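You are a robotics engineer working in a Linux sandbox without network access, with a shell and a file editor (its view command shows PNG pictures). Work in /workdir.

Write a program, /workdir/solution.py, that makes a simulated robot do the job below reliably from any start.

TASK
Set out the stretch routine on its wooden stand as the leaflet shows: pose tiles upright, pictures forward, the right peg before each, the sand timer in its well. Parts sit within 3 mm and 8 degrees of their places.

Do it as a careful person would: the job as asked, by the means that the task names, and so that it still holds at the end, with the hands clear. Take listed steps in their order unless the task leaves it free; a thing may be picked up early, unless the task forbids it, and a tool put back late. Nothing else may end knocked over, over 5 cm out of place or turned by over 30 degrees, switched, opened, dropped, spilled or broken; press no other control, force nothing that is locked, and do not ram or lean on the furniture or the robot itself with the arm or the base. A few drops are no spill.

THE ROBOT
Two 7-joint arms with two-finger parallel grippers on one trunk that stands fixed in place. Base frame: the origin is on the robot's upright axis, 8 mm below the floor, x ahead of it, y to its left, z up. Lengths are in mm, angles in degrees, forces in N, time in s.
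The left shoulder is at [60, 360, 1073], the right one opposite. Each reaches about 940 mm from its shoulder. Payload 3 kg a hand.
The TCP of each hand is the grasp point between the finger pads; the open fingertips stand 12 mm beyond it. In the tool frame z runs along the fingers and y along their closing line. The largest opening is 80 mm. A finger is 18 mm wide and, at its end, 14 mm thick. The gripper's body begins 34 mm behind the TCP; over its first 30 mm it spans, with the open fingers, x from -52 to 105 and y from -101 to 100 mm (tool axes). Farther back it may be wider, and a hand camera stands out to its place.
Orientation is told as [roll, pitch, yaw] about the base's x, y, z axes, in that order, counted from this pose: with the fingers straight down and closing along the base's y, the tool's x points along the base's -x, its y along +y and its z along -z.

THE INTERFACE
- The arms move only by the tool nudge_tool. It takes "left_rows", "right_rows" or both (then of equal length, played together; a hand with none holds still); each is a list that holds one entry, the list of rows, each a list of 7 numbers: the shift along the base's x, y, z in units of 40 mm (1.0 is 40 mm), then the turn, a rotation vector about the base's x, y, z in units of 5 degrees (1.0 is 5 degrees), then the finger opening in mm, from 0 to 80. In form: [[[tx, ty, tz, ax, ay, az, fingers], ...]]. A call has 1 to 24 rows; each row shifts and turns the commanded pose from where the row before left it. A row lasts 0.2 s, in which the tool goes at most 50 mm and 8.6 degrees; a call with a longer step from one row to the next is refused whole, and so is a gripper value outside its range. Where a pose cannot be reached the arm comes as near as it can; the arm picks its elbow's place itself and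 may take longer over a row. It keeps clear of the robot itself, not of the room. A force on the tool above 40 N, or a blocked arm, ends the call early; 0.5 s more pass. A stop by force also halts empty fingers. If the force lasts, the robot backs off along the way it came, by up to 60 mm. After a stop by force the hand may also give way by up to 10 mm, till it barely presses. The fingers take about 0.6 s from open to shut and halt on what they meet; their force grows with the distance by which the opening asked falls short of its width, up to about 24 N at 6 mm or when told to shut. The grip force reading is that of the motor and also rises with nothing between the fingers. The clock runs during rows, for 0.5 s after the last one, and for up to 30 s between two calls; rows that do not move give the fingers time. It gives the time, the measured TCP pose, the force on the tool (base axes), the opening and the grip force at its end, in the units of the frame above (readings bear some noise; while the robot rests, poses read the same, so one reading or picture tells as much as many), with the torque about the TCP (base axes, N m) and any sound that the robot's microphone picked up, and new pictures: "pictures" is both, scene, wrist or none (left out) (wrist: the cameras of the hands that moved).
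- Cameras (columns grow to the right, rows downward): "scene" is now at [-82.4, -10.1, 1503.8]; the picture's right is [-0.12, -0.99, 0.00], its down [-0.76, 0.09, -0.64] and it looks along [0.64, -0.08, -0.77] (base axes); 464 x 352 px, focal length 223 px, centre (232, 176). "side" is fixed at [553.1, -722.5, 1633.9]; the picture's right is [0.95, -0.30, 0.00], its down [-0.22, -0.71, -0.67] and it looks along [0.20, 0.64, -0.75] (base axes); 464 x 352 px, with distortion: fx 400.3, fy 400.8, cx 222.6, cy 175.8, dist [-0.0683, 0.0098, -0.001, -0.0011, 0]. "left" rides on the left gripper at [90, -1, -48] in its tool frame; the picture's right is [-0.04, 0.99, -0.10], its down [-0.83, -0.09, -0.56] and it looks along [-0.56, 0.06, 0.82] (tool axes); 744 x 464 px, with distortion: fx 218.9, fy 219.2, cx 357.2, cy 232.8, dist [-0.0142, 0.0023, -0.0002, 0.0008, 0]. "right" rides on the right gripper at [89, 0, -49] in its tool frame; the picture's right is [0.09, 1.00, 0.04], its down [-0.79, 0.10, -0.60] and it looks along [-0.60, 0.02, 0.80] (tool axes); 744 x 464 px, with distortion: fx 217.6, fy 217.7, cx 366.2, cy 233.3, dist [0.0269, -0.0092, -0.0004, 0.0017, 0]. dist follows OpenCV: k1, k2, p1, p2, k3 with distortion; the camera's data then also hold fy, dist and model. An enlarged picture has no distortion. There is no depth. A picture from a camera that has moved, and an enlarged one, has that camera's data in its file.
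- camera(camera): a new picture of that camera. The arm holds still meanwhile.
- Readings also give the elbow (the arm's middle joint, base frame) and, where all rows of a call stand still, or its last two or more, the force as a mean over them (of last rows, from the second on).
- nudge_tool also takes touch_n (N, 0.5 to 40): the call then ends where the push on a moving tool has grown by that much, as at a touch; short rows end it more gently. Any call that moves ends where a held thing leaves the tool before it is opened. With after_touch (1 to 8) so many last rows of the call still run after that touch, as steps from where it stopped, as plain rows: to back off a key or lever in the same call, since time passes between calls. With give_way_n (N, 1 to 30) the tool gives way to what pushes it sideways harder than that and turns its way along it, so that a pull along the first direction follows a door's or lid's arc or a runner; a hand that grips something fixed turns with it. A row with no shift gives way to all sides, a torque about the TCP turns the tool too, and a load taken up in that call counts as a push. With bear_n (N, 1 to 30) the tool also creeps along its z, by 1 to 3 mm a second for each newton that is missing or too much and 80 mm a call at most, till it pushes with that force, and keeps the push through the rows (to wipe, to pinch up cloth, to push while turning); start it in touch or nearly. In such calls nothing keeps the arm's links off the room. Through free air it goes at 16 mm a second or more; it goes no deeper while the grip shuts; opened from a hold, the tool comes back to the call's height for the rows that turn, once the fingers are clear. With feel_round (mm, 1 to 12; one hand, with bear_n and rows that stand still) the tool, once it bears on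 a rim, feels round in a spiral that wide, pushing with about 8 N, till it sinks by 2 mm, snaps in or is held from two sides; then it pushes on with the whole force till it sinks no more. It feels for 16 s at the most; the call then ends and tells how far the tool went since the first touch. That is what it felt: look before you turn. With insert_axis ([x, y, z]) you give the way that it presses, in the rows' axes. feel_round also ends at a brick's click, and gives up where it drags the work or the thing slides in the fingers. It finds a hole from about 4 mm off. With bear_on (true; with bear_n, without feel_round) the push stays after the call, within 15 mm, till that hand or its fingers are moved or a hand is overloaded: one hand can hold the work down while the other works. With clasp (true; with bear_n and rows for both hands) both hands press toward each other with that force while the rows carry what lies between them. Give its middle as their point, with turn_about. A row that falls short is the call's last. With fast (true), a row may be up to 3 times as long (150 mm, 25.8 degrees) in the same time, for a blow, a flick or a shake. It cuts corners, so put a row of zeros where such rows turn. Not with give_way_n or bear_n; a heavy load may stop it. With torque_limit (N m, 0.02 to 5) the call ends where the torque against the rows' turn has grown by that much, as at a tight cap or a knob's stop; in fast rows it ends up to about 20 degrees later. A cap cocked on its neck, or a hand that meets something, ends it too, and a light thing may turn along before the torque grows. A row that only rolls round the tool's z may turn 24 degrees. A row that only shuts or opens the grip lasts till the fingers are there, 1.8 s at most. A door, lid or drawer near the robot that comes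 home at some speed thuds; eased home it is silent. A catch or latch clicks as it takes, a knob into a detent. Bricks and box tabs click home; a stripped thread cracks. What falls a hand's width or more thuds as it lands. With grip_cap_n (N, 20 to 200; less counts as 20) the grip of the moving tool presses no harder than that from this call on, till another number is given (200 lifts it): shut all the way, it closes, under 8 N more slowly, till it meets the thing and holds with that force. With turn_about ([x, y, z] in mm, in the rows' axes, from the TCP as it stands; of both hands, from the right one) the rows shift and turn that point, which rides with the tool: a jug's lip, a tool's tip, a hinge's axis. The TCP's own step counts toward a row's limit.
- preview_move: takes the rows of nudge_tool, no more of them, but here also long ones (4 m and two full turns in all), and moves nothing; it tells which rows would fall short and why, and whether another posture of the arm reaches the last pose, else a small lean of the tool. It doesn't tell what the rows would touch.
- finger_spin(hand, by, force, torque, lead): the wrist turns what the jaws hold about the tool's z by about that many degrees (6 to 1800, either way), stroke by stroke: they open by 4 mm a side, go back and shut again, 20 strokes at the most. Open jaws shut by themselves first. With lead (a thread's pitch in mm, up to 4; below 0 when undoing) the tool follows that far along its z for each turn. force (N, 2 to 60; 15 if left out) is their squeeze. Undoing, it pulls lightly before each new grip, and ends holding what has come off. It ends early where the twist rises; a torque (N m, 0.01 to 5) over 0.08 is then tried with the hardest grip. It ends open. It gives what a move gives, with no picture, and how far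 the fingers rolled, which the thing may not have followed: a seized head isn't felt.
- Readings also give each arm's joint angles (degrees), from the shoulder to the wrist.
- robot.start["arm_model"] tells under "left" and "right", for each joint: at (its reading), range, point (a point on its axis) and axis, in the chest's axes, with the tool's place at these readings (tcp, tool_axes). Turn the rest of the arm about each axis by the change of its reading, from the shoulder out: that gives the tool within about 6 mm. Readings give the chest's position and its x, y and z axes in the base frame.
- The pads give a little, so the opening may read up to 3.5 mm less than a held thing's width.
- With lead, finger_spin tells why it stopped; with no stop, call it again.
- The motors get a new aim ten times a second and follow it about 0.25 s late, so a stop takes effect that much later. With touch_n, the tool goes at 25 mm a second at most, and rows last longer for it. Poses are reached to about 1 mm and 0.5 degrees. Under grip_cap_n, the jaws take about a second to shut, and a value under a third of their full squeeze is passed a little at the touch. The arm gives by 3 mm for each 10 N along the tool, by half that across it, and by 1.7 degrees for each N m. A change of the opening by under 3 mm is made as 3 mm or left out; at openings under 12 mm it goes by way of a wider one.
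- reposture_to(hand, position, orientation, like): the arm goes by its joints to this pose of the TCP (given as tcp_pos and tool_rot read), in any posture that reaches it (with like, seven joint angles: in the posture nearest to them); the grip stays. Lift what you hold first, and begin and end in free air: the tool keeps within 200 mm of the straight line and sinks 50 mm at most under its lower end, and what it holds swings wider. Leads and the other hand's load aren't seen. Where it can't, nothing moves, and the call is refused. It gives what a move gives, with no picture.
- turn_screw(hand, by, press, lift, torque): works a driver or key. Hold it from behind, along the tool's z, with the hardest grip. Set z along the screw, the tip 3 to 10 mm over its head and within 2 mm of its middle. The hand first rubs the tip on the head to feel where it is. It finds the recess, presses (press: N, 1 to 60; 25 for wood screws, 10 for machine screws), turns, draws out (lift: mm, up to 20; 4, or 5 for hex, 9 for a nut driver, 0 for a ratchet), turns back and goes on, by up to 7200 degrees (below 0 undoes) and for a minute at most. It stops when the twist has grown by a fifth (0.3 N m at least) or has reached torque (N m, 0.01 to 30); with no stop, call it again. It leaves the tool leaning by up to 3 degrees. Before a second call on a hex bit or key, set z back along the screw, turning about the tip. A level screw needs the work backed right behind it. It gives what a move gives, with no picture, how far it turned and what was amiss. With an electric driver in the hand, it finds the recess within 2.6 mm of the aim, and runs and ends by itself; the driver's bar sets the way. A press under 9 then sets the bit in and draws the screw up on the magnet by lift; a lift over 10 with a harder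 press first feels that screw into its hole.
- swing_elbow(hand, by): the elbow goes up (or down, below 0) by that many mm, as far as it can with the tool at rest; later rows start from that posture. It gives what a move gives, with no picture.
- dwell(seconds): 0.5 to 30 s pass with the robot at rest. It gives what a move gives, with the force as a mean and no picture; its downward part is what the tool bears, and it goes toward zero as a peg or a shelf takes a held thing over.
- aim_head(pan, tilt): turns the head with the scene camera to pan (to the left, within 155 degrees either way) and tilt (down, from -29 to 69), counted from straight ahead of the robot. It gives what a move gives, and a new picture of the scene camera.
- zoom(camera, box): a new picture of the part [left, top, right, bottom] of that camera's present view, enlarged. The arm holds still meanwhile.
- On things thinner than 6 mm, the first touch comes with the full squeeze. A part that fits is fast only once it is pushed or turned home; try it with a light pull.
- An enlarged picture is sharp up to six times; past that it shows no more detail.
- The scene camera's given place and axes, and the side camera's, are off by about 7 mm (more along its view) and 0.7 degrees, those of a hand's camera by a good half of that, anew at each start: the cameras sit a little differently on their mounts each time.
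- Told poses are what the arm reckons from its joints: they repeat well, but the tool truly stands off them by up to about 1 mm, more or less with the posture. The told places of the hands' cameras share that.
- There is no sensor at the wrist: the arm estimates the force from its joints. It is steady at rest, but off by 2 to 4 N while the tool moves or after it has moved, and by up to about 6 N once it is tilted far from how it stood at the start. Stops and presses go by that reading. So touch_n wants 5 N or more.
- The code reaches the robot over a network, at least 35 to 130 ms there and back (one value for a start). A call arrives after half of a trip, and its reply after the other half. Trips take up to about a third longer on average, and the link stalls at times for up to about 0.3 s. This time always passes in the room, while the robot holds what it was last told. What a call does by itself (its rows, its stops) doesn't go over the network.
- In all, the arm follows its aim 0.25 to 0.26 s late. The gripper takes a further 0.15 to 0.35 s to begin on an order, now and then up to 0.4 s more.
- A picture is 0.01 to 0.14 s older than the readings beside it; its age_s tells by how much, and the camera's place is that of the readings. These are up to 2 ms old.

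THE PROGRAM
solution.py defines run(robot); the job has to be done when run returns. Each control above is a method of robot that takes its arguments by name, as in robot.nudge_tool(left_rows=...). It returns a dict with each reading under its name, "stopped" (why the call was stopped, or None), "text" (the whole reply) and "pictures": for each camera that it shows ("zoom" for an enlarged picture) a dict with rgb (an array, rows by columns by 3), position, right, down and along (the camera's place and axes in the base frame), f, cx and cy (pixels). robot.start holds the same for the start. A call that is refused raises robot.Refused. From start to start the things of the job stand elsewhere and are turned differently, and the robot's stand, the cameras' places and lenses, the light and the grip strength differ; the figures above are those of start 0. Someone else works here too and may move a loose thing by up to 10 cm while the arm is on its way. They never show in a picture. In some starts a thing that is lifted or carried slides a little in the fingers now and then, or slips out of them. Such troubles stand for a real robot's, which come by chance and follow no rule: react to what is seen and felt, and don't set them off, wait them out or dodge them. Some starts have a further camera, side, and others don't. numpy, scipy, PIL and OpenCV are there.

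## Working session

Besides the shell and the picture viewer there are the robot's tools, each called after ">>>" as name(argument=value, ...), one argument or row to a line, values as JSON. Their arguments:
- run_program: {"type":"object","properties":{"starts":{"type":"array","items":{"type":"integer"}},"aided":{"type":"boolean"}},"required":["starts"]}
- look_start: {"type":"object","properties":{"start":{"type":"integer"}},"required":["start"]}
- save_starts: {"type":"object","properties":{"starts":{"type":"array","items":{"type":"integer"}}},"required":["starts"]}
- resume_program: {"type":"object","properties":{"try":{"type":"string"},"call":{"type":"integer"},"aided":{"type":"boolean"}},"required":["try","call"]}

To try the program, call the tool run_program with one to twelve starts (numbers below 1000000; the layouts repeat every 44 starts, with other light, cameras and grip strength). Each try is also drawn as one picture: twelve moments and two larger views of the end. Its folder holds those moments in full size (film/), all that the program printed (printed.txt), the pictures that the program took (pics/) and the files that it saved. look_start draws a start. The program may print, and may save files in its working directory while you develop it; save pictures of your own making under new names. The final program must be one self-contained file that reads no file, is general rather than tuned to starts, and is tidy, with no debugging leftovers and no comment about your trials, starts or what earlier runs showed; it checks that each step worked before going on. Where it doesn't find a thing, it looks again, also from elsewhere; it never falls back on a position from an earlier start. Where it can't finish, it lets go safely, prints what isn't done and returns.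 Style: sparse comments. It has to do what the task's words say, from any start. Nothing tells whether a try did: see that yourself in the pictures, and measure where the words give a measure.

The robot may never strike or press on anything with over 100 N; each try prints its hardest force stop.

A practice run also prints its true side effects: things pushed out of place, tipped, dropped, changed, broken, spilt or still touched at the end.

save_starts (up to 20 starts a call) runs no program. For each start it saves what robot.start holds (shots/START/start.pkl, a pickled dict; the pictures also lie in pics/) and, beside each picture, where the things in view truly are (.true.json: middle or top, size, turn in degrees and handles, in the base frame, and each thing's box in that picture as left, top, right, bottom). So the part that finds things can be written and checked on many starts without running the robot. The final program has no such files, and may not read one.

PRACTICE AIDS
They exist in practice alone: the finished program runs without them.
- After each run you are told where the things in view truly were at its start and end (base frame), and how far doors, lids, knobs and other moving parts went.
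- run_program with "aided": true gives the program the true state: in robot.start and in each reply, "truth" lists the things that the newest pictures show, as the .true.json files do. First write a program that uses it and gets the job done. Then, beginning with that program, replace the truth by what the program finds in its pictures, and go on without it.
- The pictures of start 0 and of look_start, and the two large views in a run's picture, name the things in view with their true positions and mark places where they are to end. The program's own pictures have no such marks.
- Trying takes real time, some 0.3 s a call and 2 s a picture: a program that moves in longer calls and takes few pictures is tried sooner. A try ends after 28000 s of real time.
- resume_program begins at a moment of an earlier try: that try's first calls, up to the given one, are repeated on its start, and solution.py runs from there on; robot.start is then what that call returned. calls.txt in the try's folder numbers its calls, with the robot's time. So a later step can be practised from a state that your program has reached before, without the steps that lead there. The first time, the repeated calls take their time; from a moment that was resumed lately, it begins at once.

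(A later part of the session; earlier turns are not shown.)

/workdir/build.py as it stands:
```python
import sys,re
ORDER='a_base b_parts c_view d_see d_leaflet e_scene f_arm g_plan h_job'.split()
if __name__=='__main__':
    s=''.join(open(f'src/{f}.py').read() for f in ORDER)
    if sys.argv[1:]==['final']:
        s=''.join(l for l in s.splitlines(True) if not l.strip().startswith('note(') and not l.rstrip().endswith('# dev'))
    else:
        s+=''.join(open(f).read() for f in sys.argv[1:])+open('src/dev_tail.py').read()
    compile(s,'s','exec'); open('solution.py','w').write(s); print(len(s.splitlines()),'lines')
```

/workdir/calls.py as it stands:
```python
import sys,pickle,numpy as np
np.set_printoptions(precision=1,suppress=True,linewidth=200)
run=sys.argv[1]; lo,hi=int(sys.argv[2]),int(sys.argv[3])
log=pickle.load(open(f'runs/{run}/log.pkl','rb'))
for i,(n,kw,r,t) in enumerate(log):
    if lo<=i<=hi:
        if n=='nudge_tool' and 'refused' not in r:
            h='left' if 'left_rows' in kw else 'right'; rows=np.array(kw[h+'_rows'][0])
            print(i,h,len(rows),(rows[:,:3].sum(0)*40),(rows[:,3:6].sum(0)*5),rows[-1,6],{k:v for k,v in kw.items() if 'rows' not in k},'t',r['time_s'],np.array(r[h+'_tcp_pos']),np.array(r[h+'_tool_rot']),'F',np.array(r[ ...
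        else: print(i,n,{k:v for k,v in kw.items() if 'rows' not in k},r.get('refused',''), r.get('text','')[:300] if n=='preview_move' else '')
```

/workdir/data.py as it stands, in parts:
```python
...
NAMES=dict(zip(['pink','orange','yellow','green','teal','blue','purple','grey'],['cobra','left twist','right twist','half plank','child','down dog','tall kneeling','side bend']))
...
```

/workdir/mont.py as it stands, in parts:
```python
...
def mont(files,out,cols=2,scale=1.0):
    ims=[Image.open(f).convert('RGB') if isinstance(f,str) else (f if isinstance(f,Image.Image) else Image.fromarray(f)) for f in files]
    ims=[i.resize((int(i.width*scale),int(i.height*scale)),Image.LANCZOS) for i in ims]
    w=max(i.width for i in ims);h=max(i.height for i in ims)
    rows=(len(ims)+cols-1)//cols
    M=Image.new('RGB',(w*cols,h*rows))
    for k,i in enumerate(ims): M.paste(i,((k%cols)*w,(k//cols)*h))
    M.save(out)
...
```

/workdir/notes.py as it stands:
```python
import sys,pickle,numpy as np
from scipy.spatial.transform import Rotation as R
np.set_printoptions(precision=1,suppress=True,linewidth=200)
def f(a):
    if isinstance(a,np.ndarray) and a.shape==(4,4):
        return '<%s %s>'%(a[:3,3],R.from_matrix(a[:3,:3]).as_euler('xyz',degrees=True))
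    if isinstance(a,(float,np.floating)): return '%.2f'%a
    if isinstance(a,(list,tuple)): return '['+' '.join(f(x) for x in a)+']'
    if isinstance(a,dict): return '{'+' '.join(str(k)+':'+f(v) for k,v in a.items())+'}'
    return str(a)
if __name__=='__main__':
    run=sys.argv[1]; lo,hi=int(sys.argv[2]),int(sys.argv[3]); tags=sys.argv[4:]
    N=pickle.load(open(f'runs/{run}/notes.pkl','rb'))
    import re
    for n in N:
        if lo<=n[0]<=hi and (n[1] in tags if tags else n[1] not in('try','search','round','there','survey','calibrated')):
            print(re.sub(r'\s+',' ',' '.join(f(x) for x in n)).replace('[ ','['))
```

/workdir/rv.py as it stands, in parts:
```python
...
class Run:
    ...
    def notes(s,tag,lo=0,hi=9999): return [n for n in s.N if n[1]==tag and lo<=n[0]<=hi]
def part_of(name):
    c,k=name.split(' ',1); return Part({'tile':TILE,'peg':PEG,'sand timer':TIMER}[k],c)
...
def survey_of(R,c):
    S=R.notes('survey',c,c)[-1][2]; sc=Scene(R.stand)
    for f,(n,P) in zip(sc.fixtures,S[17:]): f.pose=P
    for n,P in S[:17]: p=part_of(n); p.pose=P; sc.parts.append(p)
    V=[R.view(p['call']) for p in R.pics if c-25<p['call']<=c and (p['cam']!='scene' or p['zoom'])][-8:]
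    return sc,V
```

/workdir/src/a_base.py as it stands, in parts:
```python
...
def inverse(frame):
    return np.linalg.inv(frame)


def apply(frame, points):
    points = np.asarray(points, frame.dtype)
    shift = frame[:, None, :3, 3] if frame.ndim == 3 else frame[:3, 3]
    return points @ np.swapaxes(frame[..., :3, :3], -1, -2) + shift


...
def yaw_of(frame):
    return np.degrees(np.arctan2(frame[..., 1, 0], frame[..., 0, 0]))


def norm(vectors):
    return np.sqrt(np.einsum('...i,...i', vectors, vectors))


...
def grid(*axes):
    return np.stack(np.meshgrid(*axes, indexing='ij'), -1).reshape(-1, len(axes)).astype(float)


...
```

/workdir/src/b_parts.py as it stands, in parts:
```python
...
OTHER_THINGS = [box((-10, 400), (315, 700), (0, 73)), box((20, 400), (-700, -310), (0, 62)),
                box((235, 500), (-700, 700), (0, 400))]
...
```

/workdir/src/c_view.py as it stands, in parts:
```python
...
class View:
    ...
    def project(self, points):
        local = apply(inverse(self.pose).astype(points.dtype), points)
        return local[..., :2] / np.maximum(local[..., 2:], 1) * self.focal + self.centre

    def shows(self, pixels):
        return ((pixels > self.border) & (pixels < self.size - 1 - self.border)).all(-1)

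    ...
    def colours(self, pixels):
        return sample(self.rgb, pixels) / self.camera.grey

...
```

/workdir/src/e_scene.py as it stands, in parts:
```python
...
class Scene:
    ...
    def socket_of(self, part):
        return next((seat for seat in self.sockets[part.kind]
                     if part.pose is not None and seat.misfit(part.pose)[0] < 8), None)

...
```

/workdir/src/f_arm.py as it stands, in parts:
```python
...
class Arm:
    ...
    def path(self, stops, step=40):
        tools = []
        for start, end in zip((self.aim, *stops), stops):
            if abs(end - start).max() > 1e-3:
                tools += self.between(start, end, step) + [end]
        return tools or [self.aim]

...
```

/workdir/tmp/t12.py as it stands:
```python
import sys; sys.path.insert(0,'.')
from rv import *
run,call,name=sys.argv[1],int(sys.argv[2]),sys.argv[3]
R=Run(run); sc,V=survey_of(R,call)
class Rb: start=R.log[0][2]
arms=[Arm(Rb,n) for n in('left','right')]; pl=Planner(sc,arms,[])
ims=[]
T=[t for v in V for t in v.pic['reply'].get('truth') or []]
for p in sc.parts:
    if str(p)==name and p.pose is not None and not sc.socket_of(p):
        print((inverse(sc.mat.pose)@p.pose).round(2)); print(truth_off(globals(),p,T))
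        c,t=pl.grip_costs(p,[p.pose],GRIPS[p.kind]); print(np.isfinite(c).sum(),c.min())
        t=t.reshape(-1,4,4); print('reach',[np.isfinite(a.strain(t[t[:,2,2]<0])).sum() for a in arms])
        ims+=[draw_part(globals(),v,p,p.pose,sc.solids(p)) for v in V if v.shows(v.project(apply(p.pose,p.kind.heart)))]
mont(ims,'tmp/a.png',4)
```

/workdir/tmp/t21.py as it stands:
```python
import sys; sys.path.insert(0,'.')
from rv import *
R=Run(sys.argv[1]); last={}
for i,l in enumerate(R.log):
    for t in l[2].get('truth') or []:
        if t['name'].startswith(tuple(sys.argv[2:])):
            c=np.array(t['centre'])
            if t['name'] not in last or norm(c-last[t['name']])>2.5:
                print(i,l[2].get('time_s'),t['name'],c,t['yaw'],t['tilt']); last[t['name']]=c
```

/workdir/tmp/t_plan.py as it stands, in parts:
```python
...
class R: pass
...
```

```bash
cd /workdir && export OMP_NUM_THREADS=1; python calls.py 014_start49 306 385 | cut -c1-230 | grep -v "camera\|zoom"; python tmp/t21.py 014_start49 'down dog' | head -30; python notes.py 014_start49 306 385 move seen hold
```

```text
306 right 6 [ 0.  0. 30.] [-0.  0.  0.] 58.0 {} t 517.4 [790.2  58.4 894.1] [   0.    29.9 -179.7] F [ 0.6 -2.  -0.8] w 57.9  
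307 preview_move {}  every row is in reach
308 right 24 [ -80.6 -249.7   32. ] [  21.3   37.8 -109.6] 68.0 {} t 522.9 [ 709.3 -191.8  926.6] [ 7.2  3.1 66.7] F [0.6 1.2 0.9] w 67.8  
309 right 17 [ -47.3 -146.7  -17.9] [-21.5  22.3 -62.8] 68.0 {} t 526.9 [ 661.1 -339.2  908.1] [-0.3 29.9 -0.3] F [0.7 1.3 2.4] w 67.8  
310 right 4 [1.4 0.8 0.4] [ 0.3  0.1 -0.2] 68.0 {} t 528.3 [ 662.7 -338.6  908.8] [ 0.3 29.9  0. ] F [0.1 0.7 0.4] w 67.8  
312 right 4 [-2.2  0.2 -8.2] [-0.1 -0.  -0.6] 68.0 {} t 529.9 [ 660.6 -338.3  900.6] [ 0.3 29.9 -1. ] F [-0.9  1.   1.8] w 67.8  
313 right 9 [ -0.1   0.  -23.5] [-0.1  0.   0.1] 68.0 {'touch_n': 8} t 532.3 [ 660.5 -338.5  877.4] [ 0.3 29.9 -1. ] F [-0.5  0.2  1.3] w 67.8  
314 right 2 [0.  0.  0.4] [-0.  0.  0.] 44.0 {} t 534.2 [ 660.6 -338.5  877.5] [ 0.3 29.9 -1. ] F [-0.3  0.4  1.6] w 51.5  
316 right 6 [ 0.  0. 22.] [-0.  0.  0.] 44.0 {} t 536.2 [ 660.5 -338.7  899.9] [ 0.3 29.9 -1. ] F [-0.2  0.9  0.5] w 51.5  
318 right 24 [ 77.5 192.5  80. ] [ 21.9 -36.5 104. ] 44.0 {} t 541.9 [ 737.7 -145.8  979.8] [ -5.7   1.6 106.9] F [-0.2 -1.9  0.2] w 51.5  
319 right 14 [ 52.3 129.8   0. ] [-22.4 -24.3  68.8] 44.0 {} t 545.3 [789.5 -14.9 979.6] [ -0.2  30.  179.8] F [ 0.  -3.  -0.4] w 51.5  
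320 right 4 [ 0.7 -1.2 -0.1] [-0.2  0.1  0.2] 44.0 {} t 546.7 [790.5 -16.4 979.8] [   0.2   30.  -179.7] F [ 0.3 -1.8  0.3] w 51.5  
322 right 8 [ -0.3   0.5 -75.7] [ 0.1  0.  -0.1] 44.0 {} t 549.2 [790.3 -16.2 903.8] [   0.2   30.  -179.7] F [ 0.8 -2.3  0.3] w 51.5  
324 right 4 [1.1 0.1 2.1] [ 0.1  0.  -0. ] 44.0 {} t 550.9 [791.  -15.8 905.9] [   0.2   30.  -179.7] F [ 0.7 -2.5 -0.7] w 51.5  
325 right 9 [  0.1   0.  -24. ] [ 0.1  0.  -0. ] 44.0 {'touch_n': 12} t 552.9 [790.9 -15.8 897.2] [   0.3   30.1 -179.8] F [-0.5 -1.2  1.1] w 51.5 stopped in row 7 (right hand): the force on the tool changed by as muc 
326 right 6 [  0.3   0.1 -15.2] [ 0.3  0.2 -0. ] 44.0 {'touch_n': 15} t 554.4 [791.  -15.9 897. ] [ -0.2  30.  179.8] F [ 0.6 -2.2  0.9] w 51.5 stopped in row 5 (right hand): the force on the tool changed by as muc 
327 right 8 [-1.4  0.2  3. ] [-0.2  0.1  0.1] 44.0 {} t 556.6 [789.8 -15.9 899.7] [ -0.3  30.1 179.9] F [-0.2 -2.7 -1.9] w 51.5  
328 right 7 [ -0.1   0.  -17.9] [-0.1  0.1 -0. ] 44.0 {'touch_n': 12} t 558.2 [790.7 -15.  896.9] [ -0.2  30.2 180. ] F [ 0.1 -2.2 -0.3] w 51.5 stopped in row 5 (right hand): the force on the tool changed by as muc 
329 right 6 [ -1.1  -0.7 -14.9] [-0.2  0.3 -0.1] 44.0 {'touch_n': 15} t 559.8 [790.7 -16.  897. ] [  0.   29.9 179.8] F [ 1.2 -1.4  1.1] w 51.5 stopped in row 5 (right hand): the force on the tool changed by as muc 
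330 right 8 [2.1 0.3 3. ] [-0.  -0.   0.2] 44.0 {} t 562.0 [792.1 -15.5 899.9] [   0.    29.5 -179.7] F [-0.3 -2.1  1.2] w 51.5  
331 right 7 [  0.2  -0.1 -18. ] [ 0.  -0.1 -0.1] 44.0 {'touch_n': 12} t 563.6 [791.7 -14.8 896.7] [   0.2   29.5 -179.9] F [ 0.3 -1.9  1.2] w 51.5 stopped in row 5 (right hand): the force on the tool changed by as muc 
332 right 6 [  1.1  -0.9 -14.7] [ 0.2 -0.4  0. ] 44.0 {'touch_n': 15} t 565.2 [792.4 -14.8 896.9] [   0.4   30.  -179.7] F [ 0.2 -2.4  0.7] w 51.5 stopped in row 5 (right hand): the force on the tool changed by as muc 
333 right 8 [-1.2 -2.5  3. ] [ 0.3  0.1 -0.1] 44.0 {} t 567.4 [790.9 -17.2 899.9] [  -0.5   30.1 -179.8] F [ 0.5 -1.2 -1.3] w 51.5  
334 right 7 [  0.1  -0.  -17.9] [-0.1  0.  -0.1] 44.0 {'touch_n': 12} t 569.0 [791.7 -17.1 897. ] [ -0.7  30.2 179.8] F [ 1.2 -2.2  0.7] w 51.5 stopped in row 5 (right hand): the force on the tool changed by as muc 
335 right 6 [ -0.5  -0.2 -15. ] [-0.6  0.3 -0.1] 44.0 {'touch_n': 15} t 570.5 [791.7 -16.8 897. ] [ -0.2  29.8 180. ] F [0.5 0.1 1.2] w 51.5 stopped in row 5 (right hand): the force on the tool changed by as muc 
336 right 8 [-0.5  2.7  3. ] [-0.2 -0.1 -0.1] 44.0 {} t 572.7 [790.9 -15.7 899.6] [   0.4   29.8 -179.7] F [-0.1 -2.2  0. ] w 51.5  
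337 right 4 [0.3 1.6 0.4] [ 0.3 -0.1 -0.1] 44.0 {} t 574.1 [791.2 -14.3 899.7] [   0.4   29.8 -179.7] F [ 0.5 -1.8  0.4] w 51.5  
338 right 7 [ -0.    0.  -17.9] [ 0.1 -0.  -0. ] 44.0 {'touch_n': 12} t 575.7 [791.6 -14.5 897.1] [   0.2   30.  -179.8] F [-0.6 -4.5  0.9] w 51.5 stopped in row 5 (right hand): the force on the tool changed by as muc 
339 right 6 [ -0.4   0.4 -15.1] [ 0.2  0.1 -0.1] 44.0 {'touch_n': 15} t 577.2 [791.1 -14.5 897.1] [   0.    30.3 -180. ] F [-0.1 -4.7  2. ] w 51.5 stopped in row 5 (right hand): the force on the tool changed by as muc 
340 right 8 [-3.1 -1.2  3. ] [-0.   0.4  0. ] 44.0 {} t 579.6 [787.8 -14.7 899.2] [   0.    29.8 -180. ] F [ 0.5 -2.1 -0.5] w 51.5  
341 right 4 [ 0.2 -1.   0.9] [ 0.  -0.1  0. ] 44.0 {} t 581.0 [787.9 -15.9 900.3] [  0.   29.8 180. ] F [ 0.6 -2.2 -0.4] w 51.5  
342 right 7 [  0.    0.  -18.1] [ 0. -0.  0.] 44.0 {'touch_n': 12} t 582.5 [788.  -15.6 898.7] [   0.1   29.8 -180. ] F [-0.2 -2.5  2.4] w 51.5 stopped in row 4 (right hand): the force on the tool changed by as muc 
343 right 7 [ -0.   -0.1 -16.7] [ 0.1 -0.1  0.1] 44.0 {'touch_n': 15} t 584.0 [788.1 -15.6 898.7] [  0.1  29.8 180. ] F [ 0.7 -1.   0.7] w 51.5 stopped in row 5 (right hand): the force on the tool changed by as muc 
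344 right 8 [ 6.3 -0.1  3. ] [ 0.1 -0.1  0.1] 44.0 {} t 586.2 [794.3 -15.9 901. ] [  -0.5   29.8 -179.8] F [-0.4 -2.2  0.9] w 51.5  
345 right 8 [  0.    0.  -19.5] [-0.1 -0.  -0.1] 44.0 {'touch_n': 12} t 588.0 [793.6 -15.6 896.8] [  -0.2   30.  -179.9] F [ 1.1 -1.4 -0.5] w 51.5 stopped in row 6 (right hand): the force on the tool changed by as muc 
346 right 6 [  0.8  -0.1 -14.8] [-0.2  0.1 -0.2] 44.0 {'touch_n': 15} t 589.6 [795.2 -16.8 895.9] [ -0.8  30.2 179.4] F [ 2.6 -2.4  0.5] w 51.5 stopped in row 5 (right hand): the force on the tool changed by as muc 
347 right 4 [ 0.  0. 12.] [-0.  0. -0.] 44.0 {} t 591.0 [794.1 -16.1 907.3] [  -0.1   29.9 -179.8] F [ 0.4 -2.7 -0.8] w 51.5  
348 right 4 [ 1.1 -0.7  0.6] [ 0.6 -0.3 -0.4] 44.0 {} t 592.4 [795.1 -16.9 908. ] [ -0.7  30.4 179.4] F [ 0.  -0.7 -1.1] w 51.5  
349 right 1 [0.  0.  8.9] [-0. -0.  0.] 44.0 {} t 593.4 [795.2 -16.9 916.9] [ -0.7  30.4 179.4] F [ 1.3 -2.3 -0.9] w 51.5  
350 right 3 [ 0.   0.  31.1] [ 0.  0. -0.] 60.0 {} t 594.6 [795.1 -16.9 947.9] [ -0.7  30.4 179.4] F [ 1.2 -2.5 -0.9] w 59.5  
351 right 2 [0. 0. 0.] [0. 0. 0.] 44.0 {} t 596.4 [795.1 -16.8 947.8] [ -0.7  30.4 179.4] F [ 0.9 -2.9 -1. ] w 43.5  
352 right 4 [ 0.  0. 12.] [0. 0. 0.] 44.0 {} t 597.8 [795.3 -16.6 960.1] [ -0.7  30.4 179.4] F [ 0.4 -1.8  0.3] w 43.5  
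353 right 8 [  68.6 -209.9   -3.5] [-0.6  0.3  0.3] 44.0 {} t 600.0 [ 863.6 -227.3  956.3] [ -0.1  30.  179.8] F [ 0.2 -2.7  0.4] w 43.5  
355 right 7 [-150.    80.1    0.1] [-0.   0.   0.1] 44.0 {} t 602.1 [ 713.6 -146.7  956.9] [ -0.1  30.  179.8] F [ 1.2 -2.3  0. ] w 43.5  
357 right 7 [ -99.9 -130.1   -0.1] [-0.   0.   0.1] 44.0 {} t 604.2 [ 613.6 -276.9  956.8] [ -0.1  30.  179.8] F [ 0.7 -1.6 -0.3] w 43.5  
359 right 18 [-213.7 -223.2  143.4] [ 23.   30.  -85.9] 44.0 {} t 608.5 [ 400.4 -499.2 1100.1] [ 0.2 -0.1 89.9] F [ 0.6 -0.7  0.4] w 43.5  
360 left 19 [ 463.7 -446.6 -143.5] [ 23.  -29.9 -85.9] 58.0 {} t 612.9 [863.1  52.4 956.8] [  -0.2   30.2 -179.9] F [ 0.7 -1.1 -0.6] w 57.9  
361 left 4 [ 0.5  0.9 -0.3] [-0.2  0.2 -0.2] 58.0 {} t 614.3 [863.9  53.4 956.6] [ -0.1  29.8 179.6] F [ 0.9 -1.3 -0.6] w 57.9  
363 left 7 [-150.   -80.1   -0. ] [-0.  -0.1  0.1] 58.0 {} t 616.4 [714.  -26.9 956.6] [   0.1   30.  -179.8] F [ 0.7 -1.  -1. ] w 57.9  
365 left 7 [-100.2  130.    -0. ] [ 0.  0. -0.] 58.0 {} t 618.5 [613.6 103.2 956.4] [   0.2   29.9 -179.8] F [ 0.8 -1.1 -0.7] w 57.9  
367 left 18 [-213.6  396.8  143.5] [-23.   30.   85.9] 58.0 {} t 622.9 [ 399.7  499.8 1100.7] [  0.3  -0.2 -90.1] F [-1.1 -1.6 -2. ] w 57.9  
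371 preview_move {}  every row is in reach
372 left 19 [ 389.7 -507.3 -176.9] [-15.8  -3.9   1.8] 24.0 {} t 657.6 [789.6  -7.7 923.3] [  3.6 -15.8 -88.7] F [-0.7 -1.1 -1.3] w 24.0  
374 left 4 [ 0.5  1.1 -7.9] [-0.1 -0.   1.8] 24.0 {} t 659.1 [790.8  -6.8 916.4] [  4.  -15.8 -87.1] F [ 0.1 -2.  -1.3] w 24.0  
375 left 4 [-0.6  0.5 -1. ] [-0.2  0.2  0.1] 24.0 {} t 660.5 [789.9  -6.5 915.6] [  3.5 -16.3 -86.9] F [-0.2 -0.8 -1. ] w 24.0  
376 left 9 [  1.7   0.1 -26.1] [ 0.1 -0.1  0. ] 24.0 {'touch_n': 8} t 662.9 [792.   -6.4 889.3] [  3.5 -16.3 -86.9] F [ 1.1 -0.4 -0.9] w 24.0  
377 left 2 [0. 0. 0.] [ 0.  0. -0.] 0.0 {} t 664.3 [790.4  -6.2 889.5] [  3.4 -16.1 -87.7] F [-3.   0.  -1.7] w 7.7  
379 left 6 [ 0.  0. 22.] [0. 0. 0.] 0.0 {} t 666.2 [791.4  -7.  910.7] [  3.2 -16.3 -87.4] F [ -1.6  -2.7 -11.1] w 7.7  
380 left 4 [0.4 0.7 0.6] [ 0.4 -0.5  0.7] 0.0 {} t 667.6 [791.5  -5.6 912.1] [  3.6 -16.  -87.1] F [ -1.8  -3.6 -11.4] w 7.7  
382 left 12 [-68.2 162.9  76.4] [15.3  4.  -3.3] 0.0 {} t 670.9 [724.6 158.1 989. ] [  0.7  -0.2 -89.3] F [-0.1 -1.2 -1.7] w 7.4  
383 left 4 [-1.3 -0.8 -0.5] [-0.4  0.7 -0.7] 0.0 {} t 672.3 [723.3 156.4 988.3] [  0.2  -0.8 -89.8] F [ 0.1 -0.6 -1.3] w 7.4  
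385 left 9 [  0.1  -0.3 -93.9] [ 0.1  0.1 -0.1] 0.0 {} t 675.0 [723.  156.8 894. ] [  0.2  -0.8 -89.8] F [ 0.5  0.2 -1.3] w 7.4  
0 0.0 down dog pose tile [ 660. -339.  846.] 91.0 0
316 536.2 down dog pose tile [ 660. -339.  869.] 91.0 0
318 541.9 down dog pose tile [ 736. -132.  952.] -162.0 29
319 545.3 down dog pose tile [790. -16. 948.] -88.0 0
322 549.2 down dog pose tile [791. -17. 872.] -88.0 0
325 552.9 down dog pose tile [792. -17. 865.] -88.0 0
327 556.6 down dog pose tile [791. -17. 868.] -88.0 0
328 558.2 down dog pose tile [792. -16. 865.] -88.0 0
330 562.0 down dog pose tile [793. -16. 868.] -88.0 0
331 563.6 down dog pose tile [792. -16. 865.] -89.0 1
333 567.4 down dog pose tile [791. -18. 868.] -88.0 1
334 569.0 down dog pose tile [792. -18. 865.] -88.0 1
336 572.7 down dog pose tile [791. -17. 868.] -88.0 1
338 575.7 down dog pose tile [792. -16. 865.] -89.0 1
340 579.6 down dog pose tile [788. -16. 868.] -89.0 1
344 586.2 down dog pose tile [794. -17. 869.] -88.0 2
345 588.0 down dog pose tile [793. -16. 865.] -88.0 3
347 591.0 down dog pose tile [793. -17. 876.] -89.0 4
349 593.4 down dog pose tile [794. -17. 886.] -89.0 4
350 594.6 down dog pose tile [792.  -9. 857.] -90.0 18
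379 666.2 down dog pose tile [792. -10. 878.] -89.0 18
380 667.6 down dog pose tile [792.  -8. 880.] -89.0 18
382 670.9 down dog pose tile [725. 166. 957.] -89.0 2
383 672.3 down dog pose tile [723. 164. 956.] -90.0 1
385 675.0 down dog pose tile [723. 165. 862.] -90.0 1
388 678.7 down dog pose tile [723. 165. 847.] -90.0 1
398 695.2 down dog pose tile [723. 165. 868.] -90.0 0
400 698.6 down dog pose tile [792. -16. 948.] -91.0 0
402 701.1 down dog pose tile [792. -16. 875.] -91.0 0
408 709.2 down dog pose tile [790. -15. 877.] -91.0 0
306 move blue tile 2.17 right 52 <[662.5 -338.4 877.1] [-180. -30. 179.6]> wood stand <[791.9 -16.1 813.9] [0. 0. 0.1]>
311 seen blue tile <[658.9 -338.3 809.4] [0. 0. 179.1]>
317 hold blue tile <[658.8 -338.4 831.8] [-0.3 0. 178.9]> [-1. 0. 1.] 0.81 0.82
321 hold blue tile <[792.3 -16.6 911.7] [-0.2 -0.1 0.2]> [-1. 0. 1.] 0.79 0.83
323 hold blue tile <[790.9 -16.4 833.9] [-0.2 -0.1 0.2]> [-2. 0. 1.] 0.71 0.78
370 move blue tile 6.67 left 8 <[791.8 -7.3 889.3] [176.2 15.9 91.3]> wood rack <[723.3 165.9 809.5] [0. 0. 0.]>
373 seen blue tile <[792.3 -16.5 819.8] [-15.5 -0.2 1.6]>
381 hold blue tile <[796.4 -15.6 842.5] [-15.4 -3.5 3.9]> [0. 0. -1.] 0.63 0.66
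384 hold blue tile <[723.5 164.8 918.3] [-0.2 -0.2 0.2]> [1. 0. 0.] 0.43 0.47
```

```bash
cd /workdir && export OMP_NUM_THREADS=1; python tmp/t12.py 014_start59 730 'white peg'; python calls.py 014_start59 730 741 | cut -c1-230 | grep -v "camera\|zoom"; python notes.py 014_start59 730 741; python notes.py 014_start59 620 641 try | tail -4
```

```text
[[  -0.03   -0.09   -1.   -103.48]
 [  -0.01   -1.      0.09   59.47]
 [  -1.      0.01    0.02   10.3 ]
 [   0.      0.      0.      1.  ]]
(array([-1.59, -0.37, -1.22]), {'name': 'breath peg', 'centre': [615.0, 107.0, 830.0], 'size': [14.0, 14.0, 34.0], 'yaw': -84.0, 'tilt': 89, 'foot_top_z': [821.0, 839.0]})
0 inf
reach [np.int64(516), np.int64(395)]
731 preview_move {}  every row is in reach
732 right 24 [ 193.3  614.3 -237.7] [  2.8 -26.8 -82.6] 28.0 {} t 1265.2 [593.3 114.7 861.7] [-12.9 -17.4   7.5] F [-1.3 -0.5 -0.8] w 28.2  
734 right 4 [ 3.3 -2.2 -7.6] [-0.  -0.   0.7] 28.0 {} t 1266.7 [597.6 111.8 854.5] [-12.9 -17.4   8. ] F [-1.  -1.  -0.8] w 28.2  
735 right 4 [-1.1  0.3 -0.1] [-0.1 -0.2  0.1] 28.0 {} t 1268.0 [596.6 112.8 854.7] [-12.9 -17.4   8. ] F [-0.8 -1.4 -1. ] w 28.2  
736 right 7 [  0.2  -4.  -17.5] [-0. -0.  0.] 28.0 {'touch_n': 8} t 1270.0 [596.3 108.8 837. ] [-12.9 -17.4   8. ] F [-1.   0.3 -0.9] w 28.2  
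737 right 2 [0. 0. 0.] [-0.  0.  0.] 6.0 {} t 1271.5 [598.4 107.7 838.6] [-13.4 -17.7   8.4] F [ 2.6 -5.   0.9] w 13.9  
740 right 6 [ 0.  0. 22.] [ 0.  0. -0.] 6.0 {} t 1273.0 [596.  108.6 857. ] [-13.2 -17.4   8.4] F [-1.4  0.3 -2.5] w 6.4 stopped in row 5 (right hand): the held thing left the tool; the comma 
741 right 24 [ 209.1 -139.3   88.6] [-44.6   4.2 130.8] 6.0 {} t 1278.4 [805.8 -30.5 947.1] [-15.8  22.6 143.8] F [ 0.2 -1.4 -1.4] w 6.4  
730 move white peg 6.49 right 14 <[593.6 108.7 836.9] [-167. 17.5 -172.5]> wood stand <[744.2 54.5 827.7] [0. 0. 6.1]>
733 seen white peg <[633.6 107. 828.5] [17.9 88.5 -160.6]>
737 gripped white peg 0.14 13.90 [2.6 -5. 0.9]
739 reference white peg <[633.6 107.9 828.2] [-61. 85.9 122.7]> <[633.7 108.2 829.2] [-61. 85.9 122.7]>
740 trouble the white peg has slipped out of the fingers
```

View /workdir/tmp/a.png

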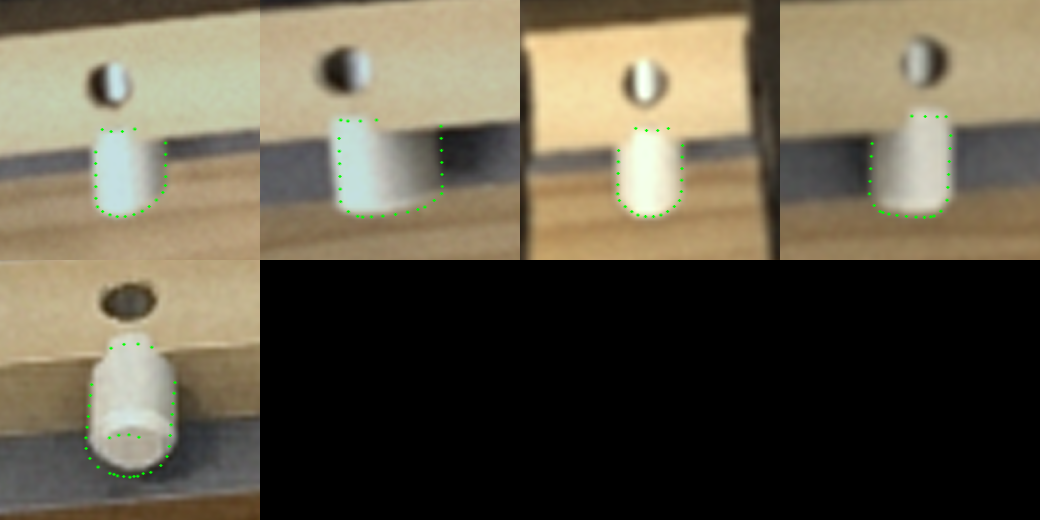

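```bash
cd /workdir && export OMP_NUM_THREADS=1; cat > tmp/t22.py <<'EOF'
import sys; sys.path.insert(0,'.')
from rv import *
rows=[]
for run in sorted(glob.glob('runs/01[34]_*')):
    run=run[5:]; R=Run(run); mv=None
    for n in R.N:
        if run=='014_start49' and n[0]>380: break
        if n[1]=='move': mv=n; first=True
        if n[1]=='lower' and 'tile' in mv[2] and first:
            first=False
            T=R.log[n[0]-1][2].get('truth') or []
            t=[t for t in T if t['name'].startswith(NAMES[mv[2].split()[0]])]
            if not t: continue
            t=t[0]; S=mv[8]
            if abs(S[2,2])<0.9: continue
            d=apply(inverse(S),t['centre']); y=(t['yaw']+90-yaw_of(S)+90)%180-90
            if norm(d[:2])<10: rows.append((n[4]>3,run,n[0],mv[2],mv[7],mv[5],round(n[4]),d[:2].round(1),round(y,1),t['tilt']))
for r in rows:
    if r[0]: print(*r)
ok=np.array([[*r[7],r[8],r[9]] for r in rows if not r[0]]); print(len(ok),ok.std(0),abs(ok).max(0))
for r in rows:
    if not r[0] and (abs(r[8])>1.3 or abs(r[7]).max()>1.7): print(*r)
EOF
python tmp/t22.py
```

```text
True 013_start0 69 pink tile wood stand 52 14 [ 0.9 -0.8] -0.1 0
True 013_start13 69 pink tile wood stand 52 13 [ 0.7 -0. ] -0.3 0
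True 013_start13 124 yellow tile wood rack 52 8 [-0.7  0.2] 0.7 0
True 014_start49 127 pink tile wood stand 52 13 [ 0.3 -0.4] -1.0 2
True 014_start49 150 pink tile wood stand 52 13 [ 2.  -1.3] -1.0 0
True 014_start49 325 blue tile wood stand 52 13 [ 0.1 -0.9] 1.9 0
True 014_start50 117 orange tile wood stand 52 12 [-0.6  0.8] -1.6 0
True 014_start50 442 teal tile wood stand 52 12 [ 1.5 -0.9] -1.7 0
True 014_start50 854 teal tile wood rack 52 7 [0.9 0.7] -0.8 0
True 014_start54 125 green tile wood stand 52 17 [1.8 0. ] 0.9 2
True 014_start55 158 teal tile wood stand 52 13 [-0.2  1.6] -1.3 1
True 014_start56 377 green tile wood rack 52 7 [-0.9 -1.1] 0.2 1
True 014_start56 520 yellow tile wood rack 52 7 [2.1 0.7] 1.2 172
True 014_start56 556 yellow tile wood stand 52 12 [-2.  -0.4] 0.2 178
True 014_start59 214 blue tile wood stand 52 12 [0.9 0.1] -2.0 1
True 014_start59 409 yellow tile wood rack 8 7 [2.1 4.7] 0.1 0
True 014_start59 494 yellow tile wood rack 8 10 [-2.3 -0.7] 0.0 0
149 [ 0.74  0.65  0.57 38.  ] [  1.9   1.5   2.  180. ]
False 013_start13 292 grey tile wood rack 52 0 [-1.9  1. ] -1.3 0
False 013_start18 173 pink tile wood stand 52 0 [ 1.8 -1. ] -1.0 0
False 014_start50 486 blue tile wood stand 52 0 [0.3 0.1] 1.4 0
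False 014_start59 87 pink tile wood stand 52 1 [ 0.8 -0.9] -2.0 0
```

```bash
cd /workdir && export OMP_NUM_THREADS=1; python notes.py 014_start54 0 2000 survey | cut -c1-12 | tr '\n' ' '; python tmp/t12.py 014_start54 609 'purple tile'; cp tmp/a.png tmp/b.png; python tmp/t21.py 014_start54 'tall'; python tmp/t21.py 014_start47 tall;  python tmp/t12.py 014_start47 522 'purple tile'
```

```text
48 survey [[ 217 survey [ 250 survey [ 446 survey [ 549 survey [ 609 survey [ 666 survey [ 686 survey [ 704 survey [ 723 survey [ [[  0.     0.41   0.91  70.28]
 [  0.    -0.91   0.41 237.5 ]
 [  1.     0.    -0.    16.  ]
 [  0.     0.     0.     1.  ]]
(array([-0.76, -0.24, -0.9 ]), {'name': 'tall kneeling pose tile', 'centre': [800.0, 217.0, 819.0], 'size': [52.0, 8.0, 72.0], 'yaw': 111.0, 'tilt': 90, 'foot_top_z': [815.0, 823.0]})
0 inf
reach [np.int64(8), np.int64(0)]
0 0.0 tall kneeling pose tile [790. 217. 841.] 86.0 0
195 321.4 tall kneeling pose tile [790. 218. 863.] 86.0 0
197 325.1 tall kneeling pose tile [800. 217. 819.] 111.0 90
0 0.0 tall kneeling pose tile [702. 203. 855.] 90.0 0
244 432.5 tall kneeling pose tile [701. 203. 877.] 90.0 0
246 434.0 tall kneeling pose tile [696. 202. 855.] 90.0 10
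276 516.8 tall kneeling pose tile [696. 203. 877.] 90.0 10
278 517.9 tall kneeling pose tile [696. 203. 891.] 90.0 10
279 519.1 tall kneeling pose tile [704. 306. 845.] -92.0 176
280 520.6 tall kneeling pose tile [700. 299. 843.] -92.0 178
499 861.3 tall kneeling pose tile [702. 299. 865.] -92.0 180
501 862.9 tall kneeling pose tile [668. 300. 827.] -92.0 118
502 864.3 tall kneeling pose tile [660. 300. 811.] -92.0 90
[[   0.01    0.03    1.   -108.59]
 [  -0.      1.     -0.03  349.62]
 [  -1.     -0.      0.01   -5.95]
 [   0.      0.      0.      1.  ]]
(array([-0.38,  0.15, -0.93]), {'name': 'tall kneeling pose tile', 'centre': [660.0, 300.0, 811.0], 'size': [52.0, 8.0, 72.0], 'yaw': -92.0, 'tilt': 90, 'foot_top_z': [807.0, 815.0]})
0 inf
reach [np.int64(59), np.int64(0)]
```

View /workdir/tmp/b.png

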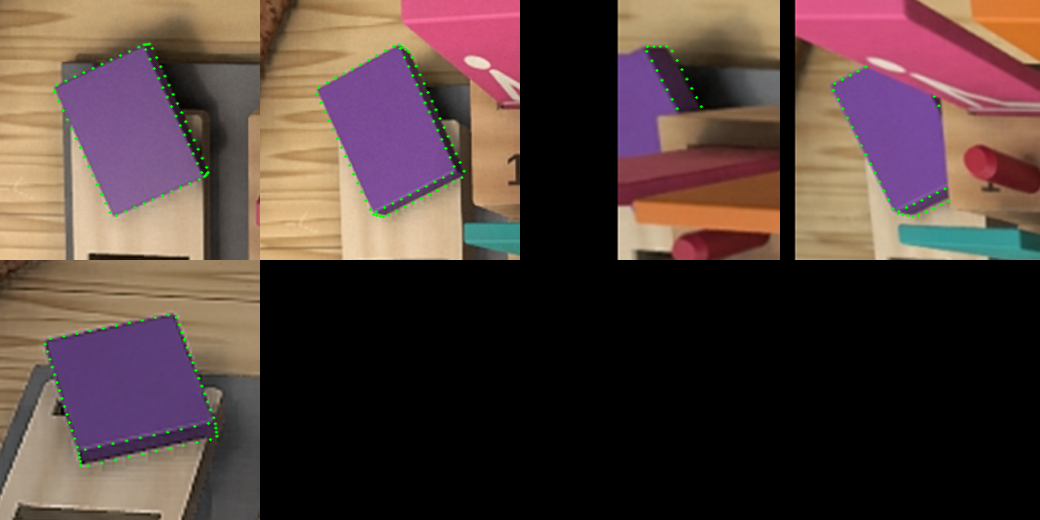

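```bash
cd /workdir && export OMP_NUM_THREADS=1; cat > tmp/t23.py <<'EOF'
import sys; sys.path.insert(0,'.')
from rv import *
for run in sorted(glob.glob('runs/01[1234]_*')):
    run=run[5:]
    try: R=Run(run)
    except Exception as e: print(run,e); continue
    mv=None; lost=None; prev=None
    for n in R.N:
        if run=='014_start59' and n[0]>640: break
        if n[1]=='move': mv=n; drop=False
        if n[1]=='seen': org=n[3]
        if n[1]=='dropping': drop=True
        if n[1]=='trouble' and 'slipped' in n[2]: lost=n
        if n[1]=='survey' and lost:
            sc=Scene(R.stand)
            for f,(_,P) in zip(sc.fixtures,n[2][17:]): f.pose=P
            out='socket/missing'
            for nm,P in n[2][:17]:
                p=part_of(nm); p.pose=P
                if nm==mv[2] and P is not None and not sc.socket_of(p):
                    L=inverse(R.stand)@P; out=f'{apply(L,p.kind.heart).round()} up {L[2,:3].round(1)}'
            print(run,lost[0],'X%.0f'%R.stand[0,3],mv[2],'DELIB' if drop else 'natural','from',apply(inverse(R.stand)@org,part_of(mv[2]).kind.heart).round(),'->',out); lost=None
EOF
python tmp/t23.py; cat tmp/drops.py
```

```text
011_start9 [Errno 2] No such file or directory: 'runs/011_start9/log.pkl'
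013_start0 177 X719 blue tile natural from [-118. -254.   36.] -> [-117. -255.   36.] up [-0.  0.  1.]
013_start13 140 X799 yellow tile natural from [-92. 252.  39.] -> [-149.  195.   16.] up [-0.  1. -0.]
013_start13 425 X799 yellow tile natural from [-149.  195.   16.] -> [-110.  -77.   22.] up [-1.  0. -0.]
013_start13 515 X799 yellow tile natural from [ -92. -252.   39.] -> [216. -56.  -6.] up [ 1. -0.  0.]
013_start7 133 X759 yellow tile natural from [  93. -251.   39.] -> [  90. -268.   16.] up [ 1. -0. -0.]
014_start45 102 X669 orange tile DELIB from [ -93. -252.   39.] -> socket/missing
014_start45 179 X669 green tile DELIB from [-31. 252.  39.] -> [-32. 207.  37.] up [ 0.   0.9 -0.4]
014_start45 212 X669 green tile DELIB from [-33. 206.  37.] -> [-37. 170.  26.] up [ 0.  1. -0.]
014_start45 245 X669 green tile DELIB from [-37. 170.  26.] -> [-37. 167.  26.] up [ 0.  1. -0.]
014_start45 355 X669 blue tile natural from [ -30. -251.   37.] -> socket/missing
014_start47 247 X731 purple tile natural from [-30. 252.  38.] -> socket/missing
014_start47 281 X731 purple tile DELIB from [-36. 251.  38.] -> [-31. 349.  26.] up [-0.  0. -1.]
014_start47 430 X731 black peg DELIB from [-114.  183.   24.] -> [-63. 169.  24.] up [0. 0. 1.]
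014_start47 502 X731 purple tile natural from [-32. 348.  26.] -> [-73. 349.  -6.] up [-1. -0.  0.]
014_start49 62 X754 pink tile DELIB from [  30. -252.   39.] -> socket/missing
014_start49 91 X754 pink tile natural from [  32. -252.   41.] -> socket/missing
014_start49 213 X754 yellow tile DELIB from [38. -3. 44.] -> socket/missing
014_start49 352 X754 blue tile DELIB from [ -95. -251.   39.] -> [38. 79. 48.] up [ 0.  -0.3  1. ]
014_start49 426 X754 blue tile DELIB from [-31. 253.  39.] -> [-16.  61.   4.] up [ 1.  0. -0.]
014_start49 569 X754 yellow tile natural from [103.  30.  76.] -> [ 105. -286.   16.] up [ 1. -0.  0.]
014_start50 61 X787 pink tile DELIB from [-93. 252.  39.] -> [-87. 176.  15.] up [0.9 0.5 0. ]
014_start50 136 X787 yellow tile DELIB from [  31. -252.   39.] -> [  23. -122.   50.] up [ 0. -1. -0.]
014_start50 168 X787 green tile DELIB from [-36. 253.  38.] -> [-74. 203.  24.] up [-1.   0.2  0.1]
014_start54 198 X680 purple tile natural from [ 93. 252.  39.] -> [103. 252.  16.] up [ 1.  0. -0.]
014_start54 229 X680 grey tile natural from [-93. 252.  39.] -> [-140.  189.    2.] up [-1.   0.2 -0.1]
014_start54 427 X680 red peg DELIB from [-105.  -21.   28.] -> [-53.  55.   7.] up [-1. -0.  0.]
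014_start54 590 X680 red peg DELIB from [-104.  105.   28.] -> [-97.  94.  42.] up [-0.  0.  1.]
014_start55 86 X727 orange tile DELIB from [  93. -252.   39.] -> socket/missing
014_start55 227 X727 orange tile natural from [17. -2. 28.] -> [16. -1. 28.] up [ 1. -0. -0.]
014_start55 263 X727 orange tile DELIB from [16. -1. 28.] -> [-31.  61.  10.] up [ 1.  -0.3 -0. ]
014_start55 428 X727 white peg natural from [-104. -105.   28.] -> [-23.  13.   7.] up [-1.  0.  0.]
014_start55 726 X727 orange tile DELIB from [102.  71.  72.] -> socket/missing
014_start56 86 X806 pink tile DELIB from [  31. -252.   39.] -> [  33. -122.   60.] up [ 0. -0.  1.]
014_start56 118 X806 pink tile DELIB from [  33. -122.   60.] -> [ 37. -44.  50.] up [-0. -1. -0.]
014_start56 306 X806 yellow tile DELIB from [39. 70. 44.] -> [ 4. 71. 28.] up [1. 0. 0.]
014_start56 341 X806 green tile DELIB from [  92. -252.   38.] -> socket/missing
014_start56 797 X806 black peg natural from [-105.  -63.   28.] -> [-59.  24.   7.] up [-1.  0.  0.]
014_start56 829 X806 black peg natural from [-59.  25.   7.] -> [-22. 188.   7.] up [-1.  0.  0.]
014_start59 121 X739 yellow tile DELIB from [  93. -253.   39.] -> socket/missing
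014_start59 314 X739 white peg DELIB from [-104.   63.   28.] -> socket/missing
014_start59 368 X739 yellow tile DELIB from [ -62. -253.   38.] -> [ -61. -255.   38.] up [ 0.  1. -0.]
014_start59 435 X739 yellow tile DELIB from [ -62. -255.   38.] -> [-93. 204.  33.] up [-0.   1.  -0.3]
import sys; sys.path.insert(0,'.'); sys.path.insert(0,'tmp')
import t_plan,t_step
from t_step import *
import mujoco
def quat(P): return ' '.join(map(str,np.roll(Rotation.from_matrix(P[:3,:3]).as_quat(),1)))
def vec(v): return ' '.join(str(x/1000) for x in v)
def geom(b): return f'<geom type="box" pos="{vec(b[0][:3,3])}" quat="{quat(b[0])}" size="{vec(b[1])}"/>'
def holed(x,y,z,holes,F):
    """block with rectangular pockets (cx,cy,hx,hy,depth)"""
    d=max(h[4] for h in holes); out=[box(x,y,(z[0],z[1]-d),F)]
    xs=sorted({*x,*[h[0]+s*h[2] for h in holes for s in(-1,1)]})
        hs=sorted([h for h in holes if abs((a+b)/2-h[0])<h[2]],key=lambda h:h[1]); lo=y[0]
        for h in hs: out.append(box((a,b),(lo,h[1]-h[3]),(z[1]-d,z[1]),F)); lo=h[1]+h[3]
        out.append(box((a,b),(lo,y[1]),(z[1]-d,z[1]),F))
    return out
def world(sc):
    M=sc.mat.pose; B=[box((-205,600),(-900,900),(-60,-7),M),box((-135,135),(-300,300),(-40,0),M),box((20,260),(330,480),(-7,70),M),box((70,140),(-440,-320),(-7,50),M)]
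    H=lambda k,i:[(*SLOTS[j,:2],4.6,26.6,16) for j in i]+[(*HOLES[j,:2],4.6,4.6,14) for j in i]
    B+=holed((-10,54),(-185,185),(0,24),H(0,range(4,8))+[(22,-152,14,14,16)],sc.stand.pose)+holed((54,118),(-185,185),(0,52),H(0,range(4)),sc.stand.pose)
    for r in sc.racks: B+=holed((-110,110),(-35,35),(0,12),[(x,0,5,27,9) for x in(-93,-31,31,93)],r.pose)
    B+=holed((-13,13),(-164.5,164.5),(0,18),[(0,y,4.6,4.6,15) for y in range(-147,148,42)],sc.strip.pose)
    G={'tile':'<geom type="box" pos="0 0 .036" size=".004 .026 .036"/>','peg':'<geom type="cylinder" pos="0 0 .007" size=".004 .007" density="2000"/><geom type="cylinder" pos="0 0 .024" size=".007 .01" density="1500"/>',
       'sand timer':'<geom type="cylinder" pos="0 0 .04" size=".013 .04"/>'}
    bodies=''.join(f'<body pos="{vec(p.pose[:3,3])}" quat="{quat(p.pose)}"><freejoint/>{G[p.kind.name]}</body>' for p in sc.parts)
    return mujoco.MjModel.from_xml_string(f'<mujoco><option timestep="0.001" cone="elliptic"><flag multiccd="enable"/></option><default><geom solref="0.005 0.6" solimp=".95 .99 .001" friction="0.8 0.002 0.0002" condim="6" density="700"/></default><worldbody>{"".join(map(geom,B))}{bodies}</worldbody></mujoco>')
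def drop(sc,part,vel,rng):
    m=world(sc); d=mujoco.MjData(m); i=sc.parts.index(part); d.qvel[6*i:6*i+6]=np.r_[vel/1000,rng.normal(0,1,3)]
    mujoco.mj_step(m,d,1500); out=[]
    for p,q in zip(sc.parts,d.qpos.reshape(-1,7)):
        P=pose(q[:3]*1000,Rotation.from_quat(np.roll(q[3:],-1)).as_rotvec(degrees=True))
        for s in sc.sockets[p.kind]:
            for f in pose(turn=[(0,0,0),(0,0,180)]):
                if (s.misfit(P@f)<(5,14)).all(): P=s.pose@f
        out.append(P if p is part or norm(apply(P,p.kind.heart)-apply(p.pose,p.kind.heart))>9 else p.pose)
    return out
if __name__=='__main__':
  for st in map(int,sys.argv[1:]):
    j=mock(st); rng=np.random.default_rng(st); cases=[]; put=j.put
    def put2(m):
        sc=j.scene; held=m.held; c,seat,spin=j.planner.put(m,held,m.onward); arm=m.arm; at=m.part.pose
        m.part.pose=None; arm.part,arm.held,arm.aim,arm.opening,arm.width=m.part,held,shifted(m.tool,22*UP),m.width,m.width
        path=np.array(arm.path(j.way(arm,shifted(seat.pose@spin@inverse(held),(seat.depth+20)*UP))[:2]))
        dist=norm(path[:,:3,3]-m.tool[:3,3]); want=rng.uniform(35,120) if rng.random()<.75 else rng.uniform(30,dist.max())
        k=min(np.argmax(dist>=min(want,dist.max())),len(path)-2)
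        m.part.pose=path[k]@held; arm.part=None
        cases.append((st,sc.parts.index(m.part),sc.stand.pose,drop(sc,m.part,(path[k+1]-path[k])[:3,3]/.2,rng)))
        m.part.pose=at; put(m)
    j.put=put2; finish(j); pickle.dump(cases,open(f'tmp/drop{st}.pkl','wb')); print(st,len(cases),flush=True)
```

```bash
cd /workdir && export OMP_NUM_THREADS=1; cat tmp/t_step.py; cat > tmp/t24.py <<'EOF'
import sys; sys.path.insert(0,'.')
from rv import *
ims=[]
for run in sorted(glob.glob('runs/01[34]_*')):
    run=run[5:]; R=Run(run); c=R.notes('survey')[0][0]; sc,V=survey_of(R,c)
    xs=np.arange(330,-230,-2.); ys=np.arange(560,-560,-2.)
    P=apply(R.stand,grid(xs,ys,[-9]))
    top=np.zeros((len(P),3))
    for v in V[:6]:
        l=apply(inverse(R.stand),v.tool[:3,3])
        if l[0]>50:
            m=(grid(xs,ys)[:,1]*l[1]>0); px=v.project(P); m&=v.shows(px); top[m]=v.colours(px[m])*100
    im=top.reshape(len(xs),len(ys),3).clip(0,255).astype(np.uint8).copy()
    for m,h in OTHER_THINGS:
        c=m[:3,3]; cv2.rectangle(im,(int((560-c[1]-h[1])/2),int((330-c[0]-h[0])/2)),(int((560-c[1]+h[1])/2),int((330-c[0]+h[0])/2)),(0,255,0))
    cv2.putText(im,run,(5,270),0,.5,(255,255,255)); ims.append(im)
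mont(ims[:12],'tmp/a.png',3)
EOF
python tmp/t24.py
```

```text
import sys; sys.path.insert(0,'.'); sys.path.insert(0,'tmp')
import t_plan
from t_plan import *
src(vars(t_plan),'h_job'); Job=t_plan.Job
class Mock(Job):
    def take(s,m): return True
    def put(s,m):
        c,seat,spin=s.planner.put(m,m.held,m.onward)
        assert np.isfinite(c)
        goal=list(s.goals).index(seat)%8+1 if seat in s.goals and s.goals[seat]==m.part.colour else seat.fixture.kind.name[:3]+str(seat.rest)
        s.out.append(f"{m.part.colour[:3]}{m.part.kind.name[0].upper()}{m.arm.name[0]}{angle(m.tool[:3,2],-UP):.0f}>{goal}:{m.cost:.1f}"); m.part.pose=seat.pose@spin
    def survey(s,retry): pass
    def slide_stand(s,h,by):
        ends=shifted(s.holder(h).pose@GRIPS[TILE].poses,by*s.scene.stand.pose[:3,0])
        m=s.planner.best_grip(s.holder(h),np.array([a.strain(ends) for a in s.arms]))
        s.out.append(f'SLIDE{by:.0f}:{m.cost:.1f}'); s.scene.move(s.scene.stand,s.scene.stand.pose@pose((by,0,0)))
def mock(st):
    sc,arms=setup(st); j=Mock(arms[0].robot); j.arms=arms; j.scene=sc; j.planner=Planner(sc,arms,j.mishaps); j.out=[]
    j.goals={**dict(zip(sc.sockets[TILE],TILE_COLOURS)),**dict(zip(sc.sockets[PEG],'rwwbbrwr')),sc.sockets[TIMER][0]:'white'}
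    return j
def finish(j):
    n=0
    while n<60 and j.step(): n+=1
    return n
if __name__=='__main__':
  for st in map(int,sys.argv[1:]):
    j=mock(st); t0=time.time(); n=finish(j)
    print(st,round(time.time()-t0),n,*j.out,'OPEN' if j.open_goals() else '',flush=True)
```

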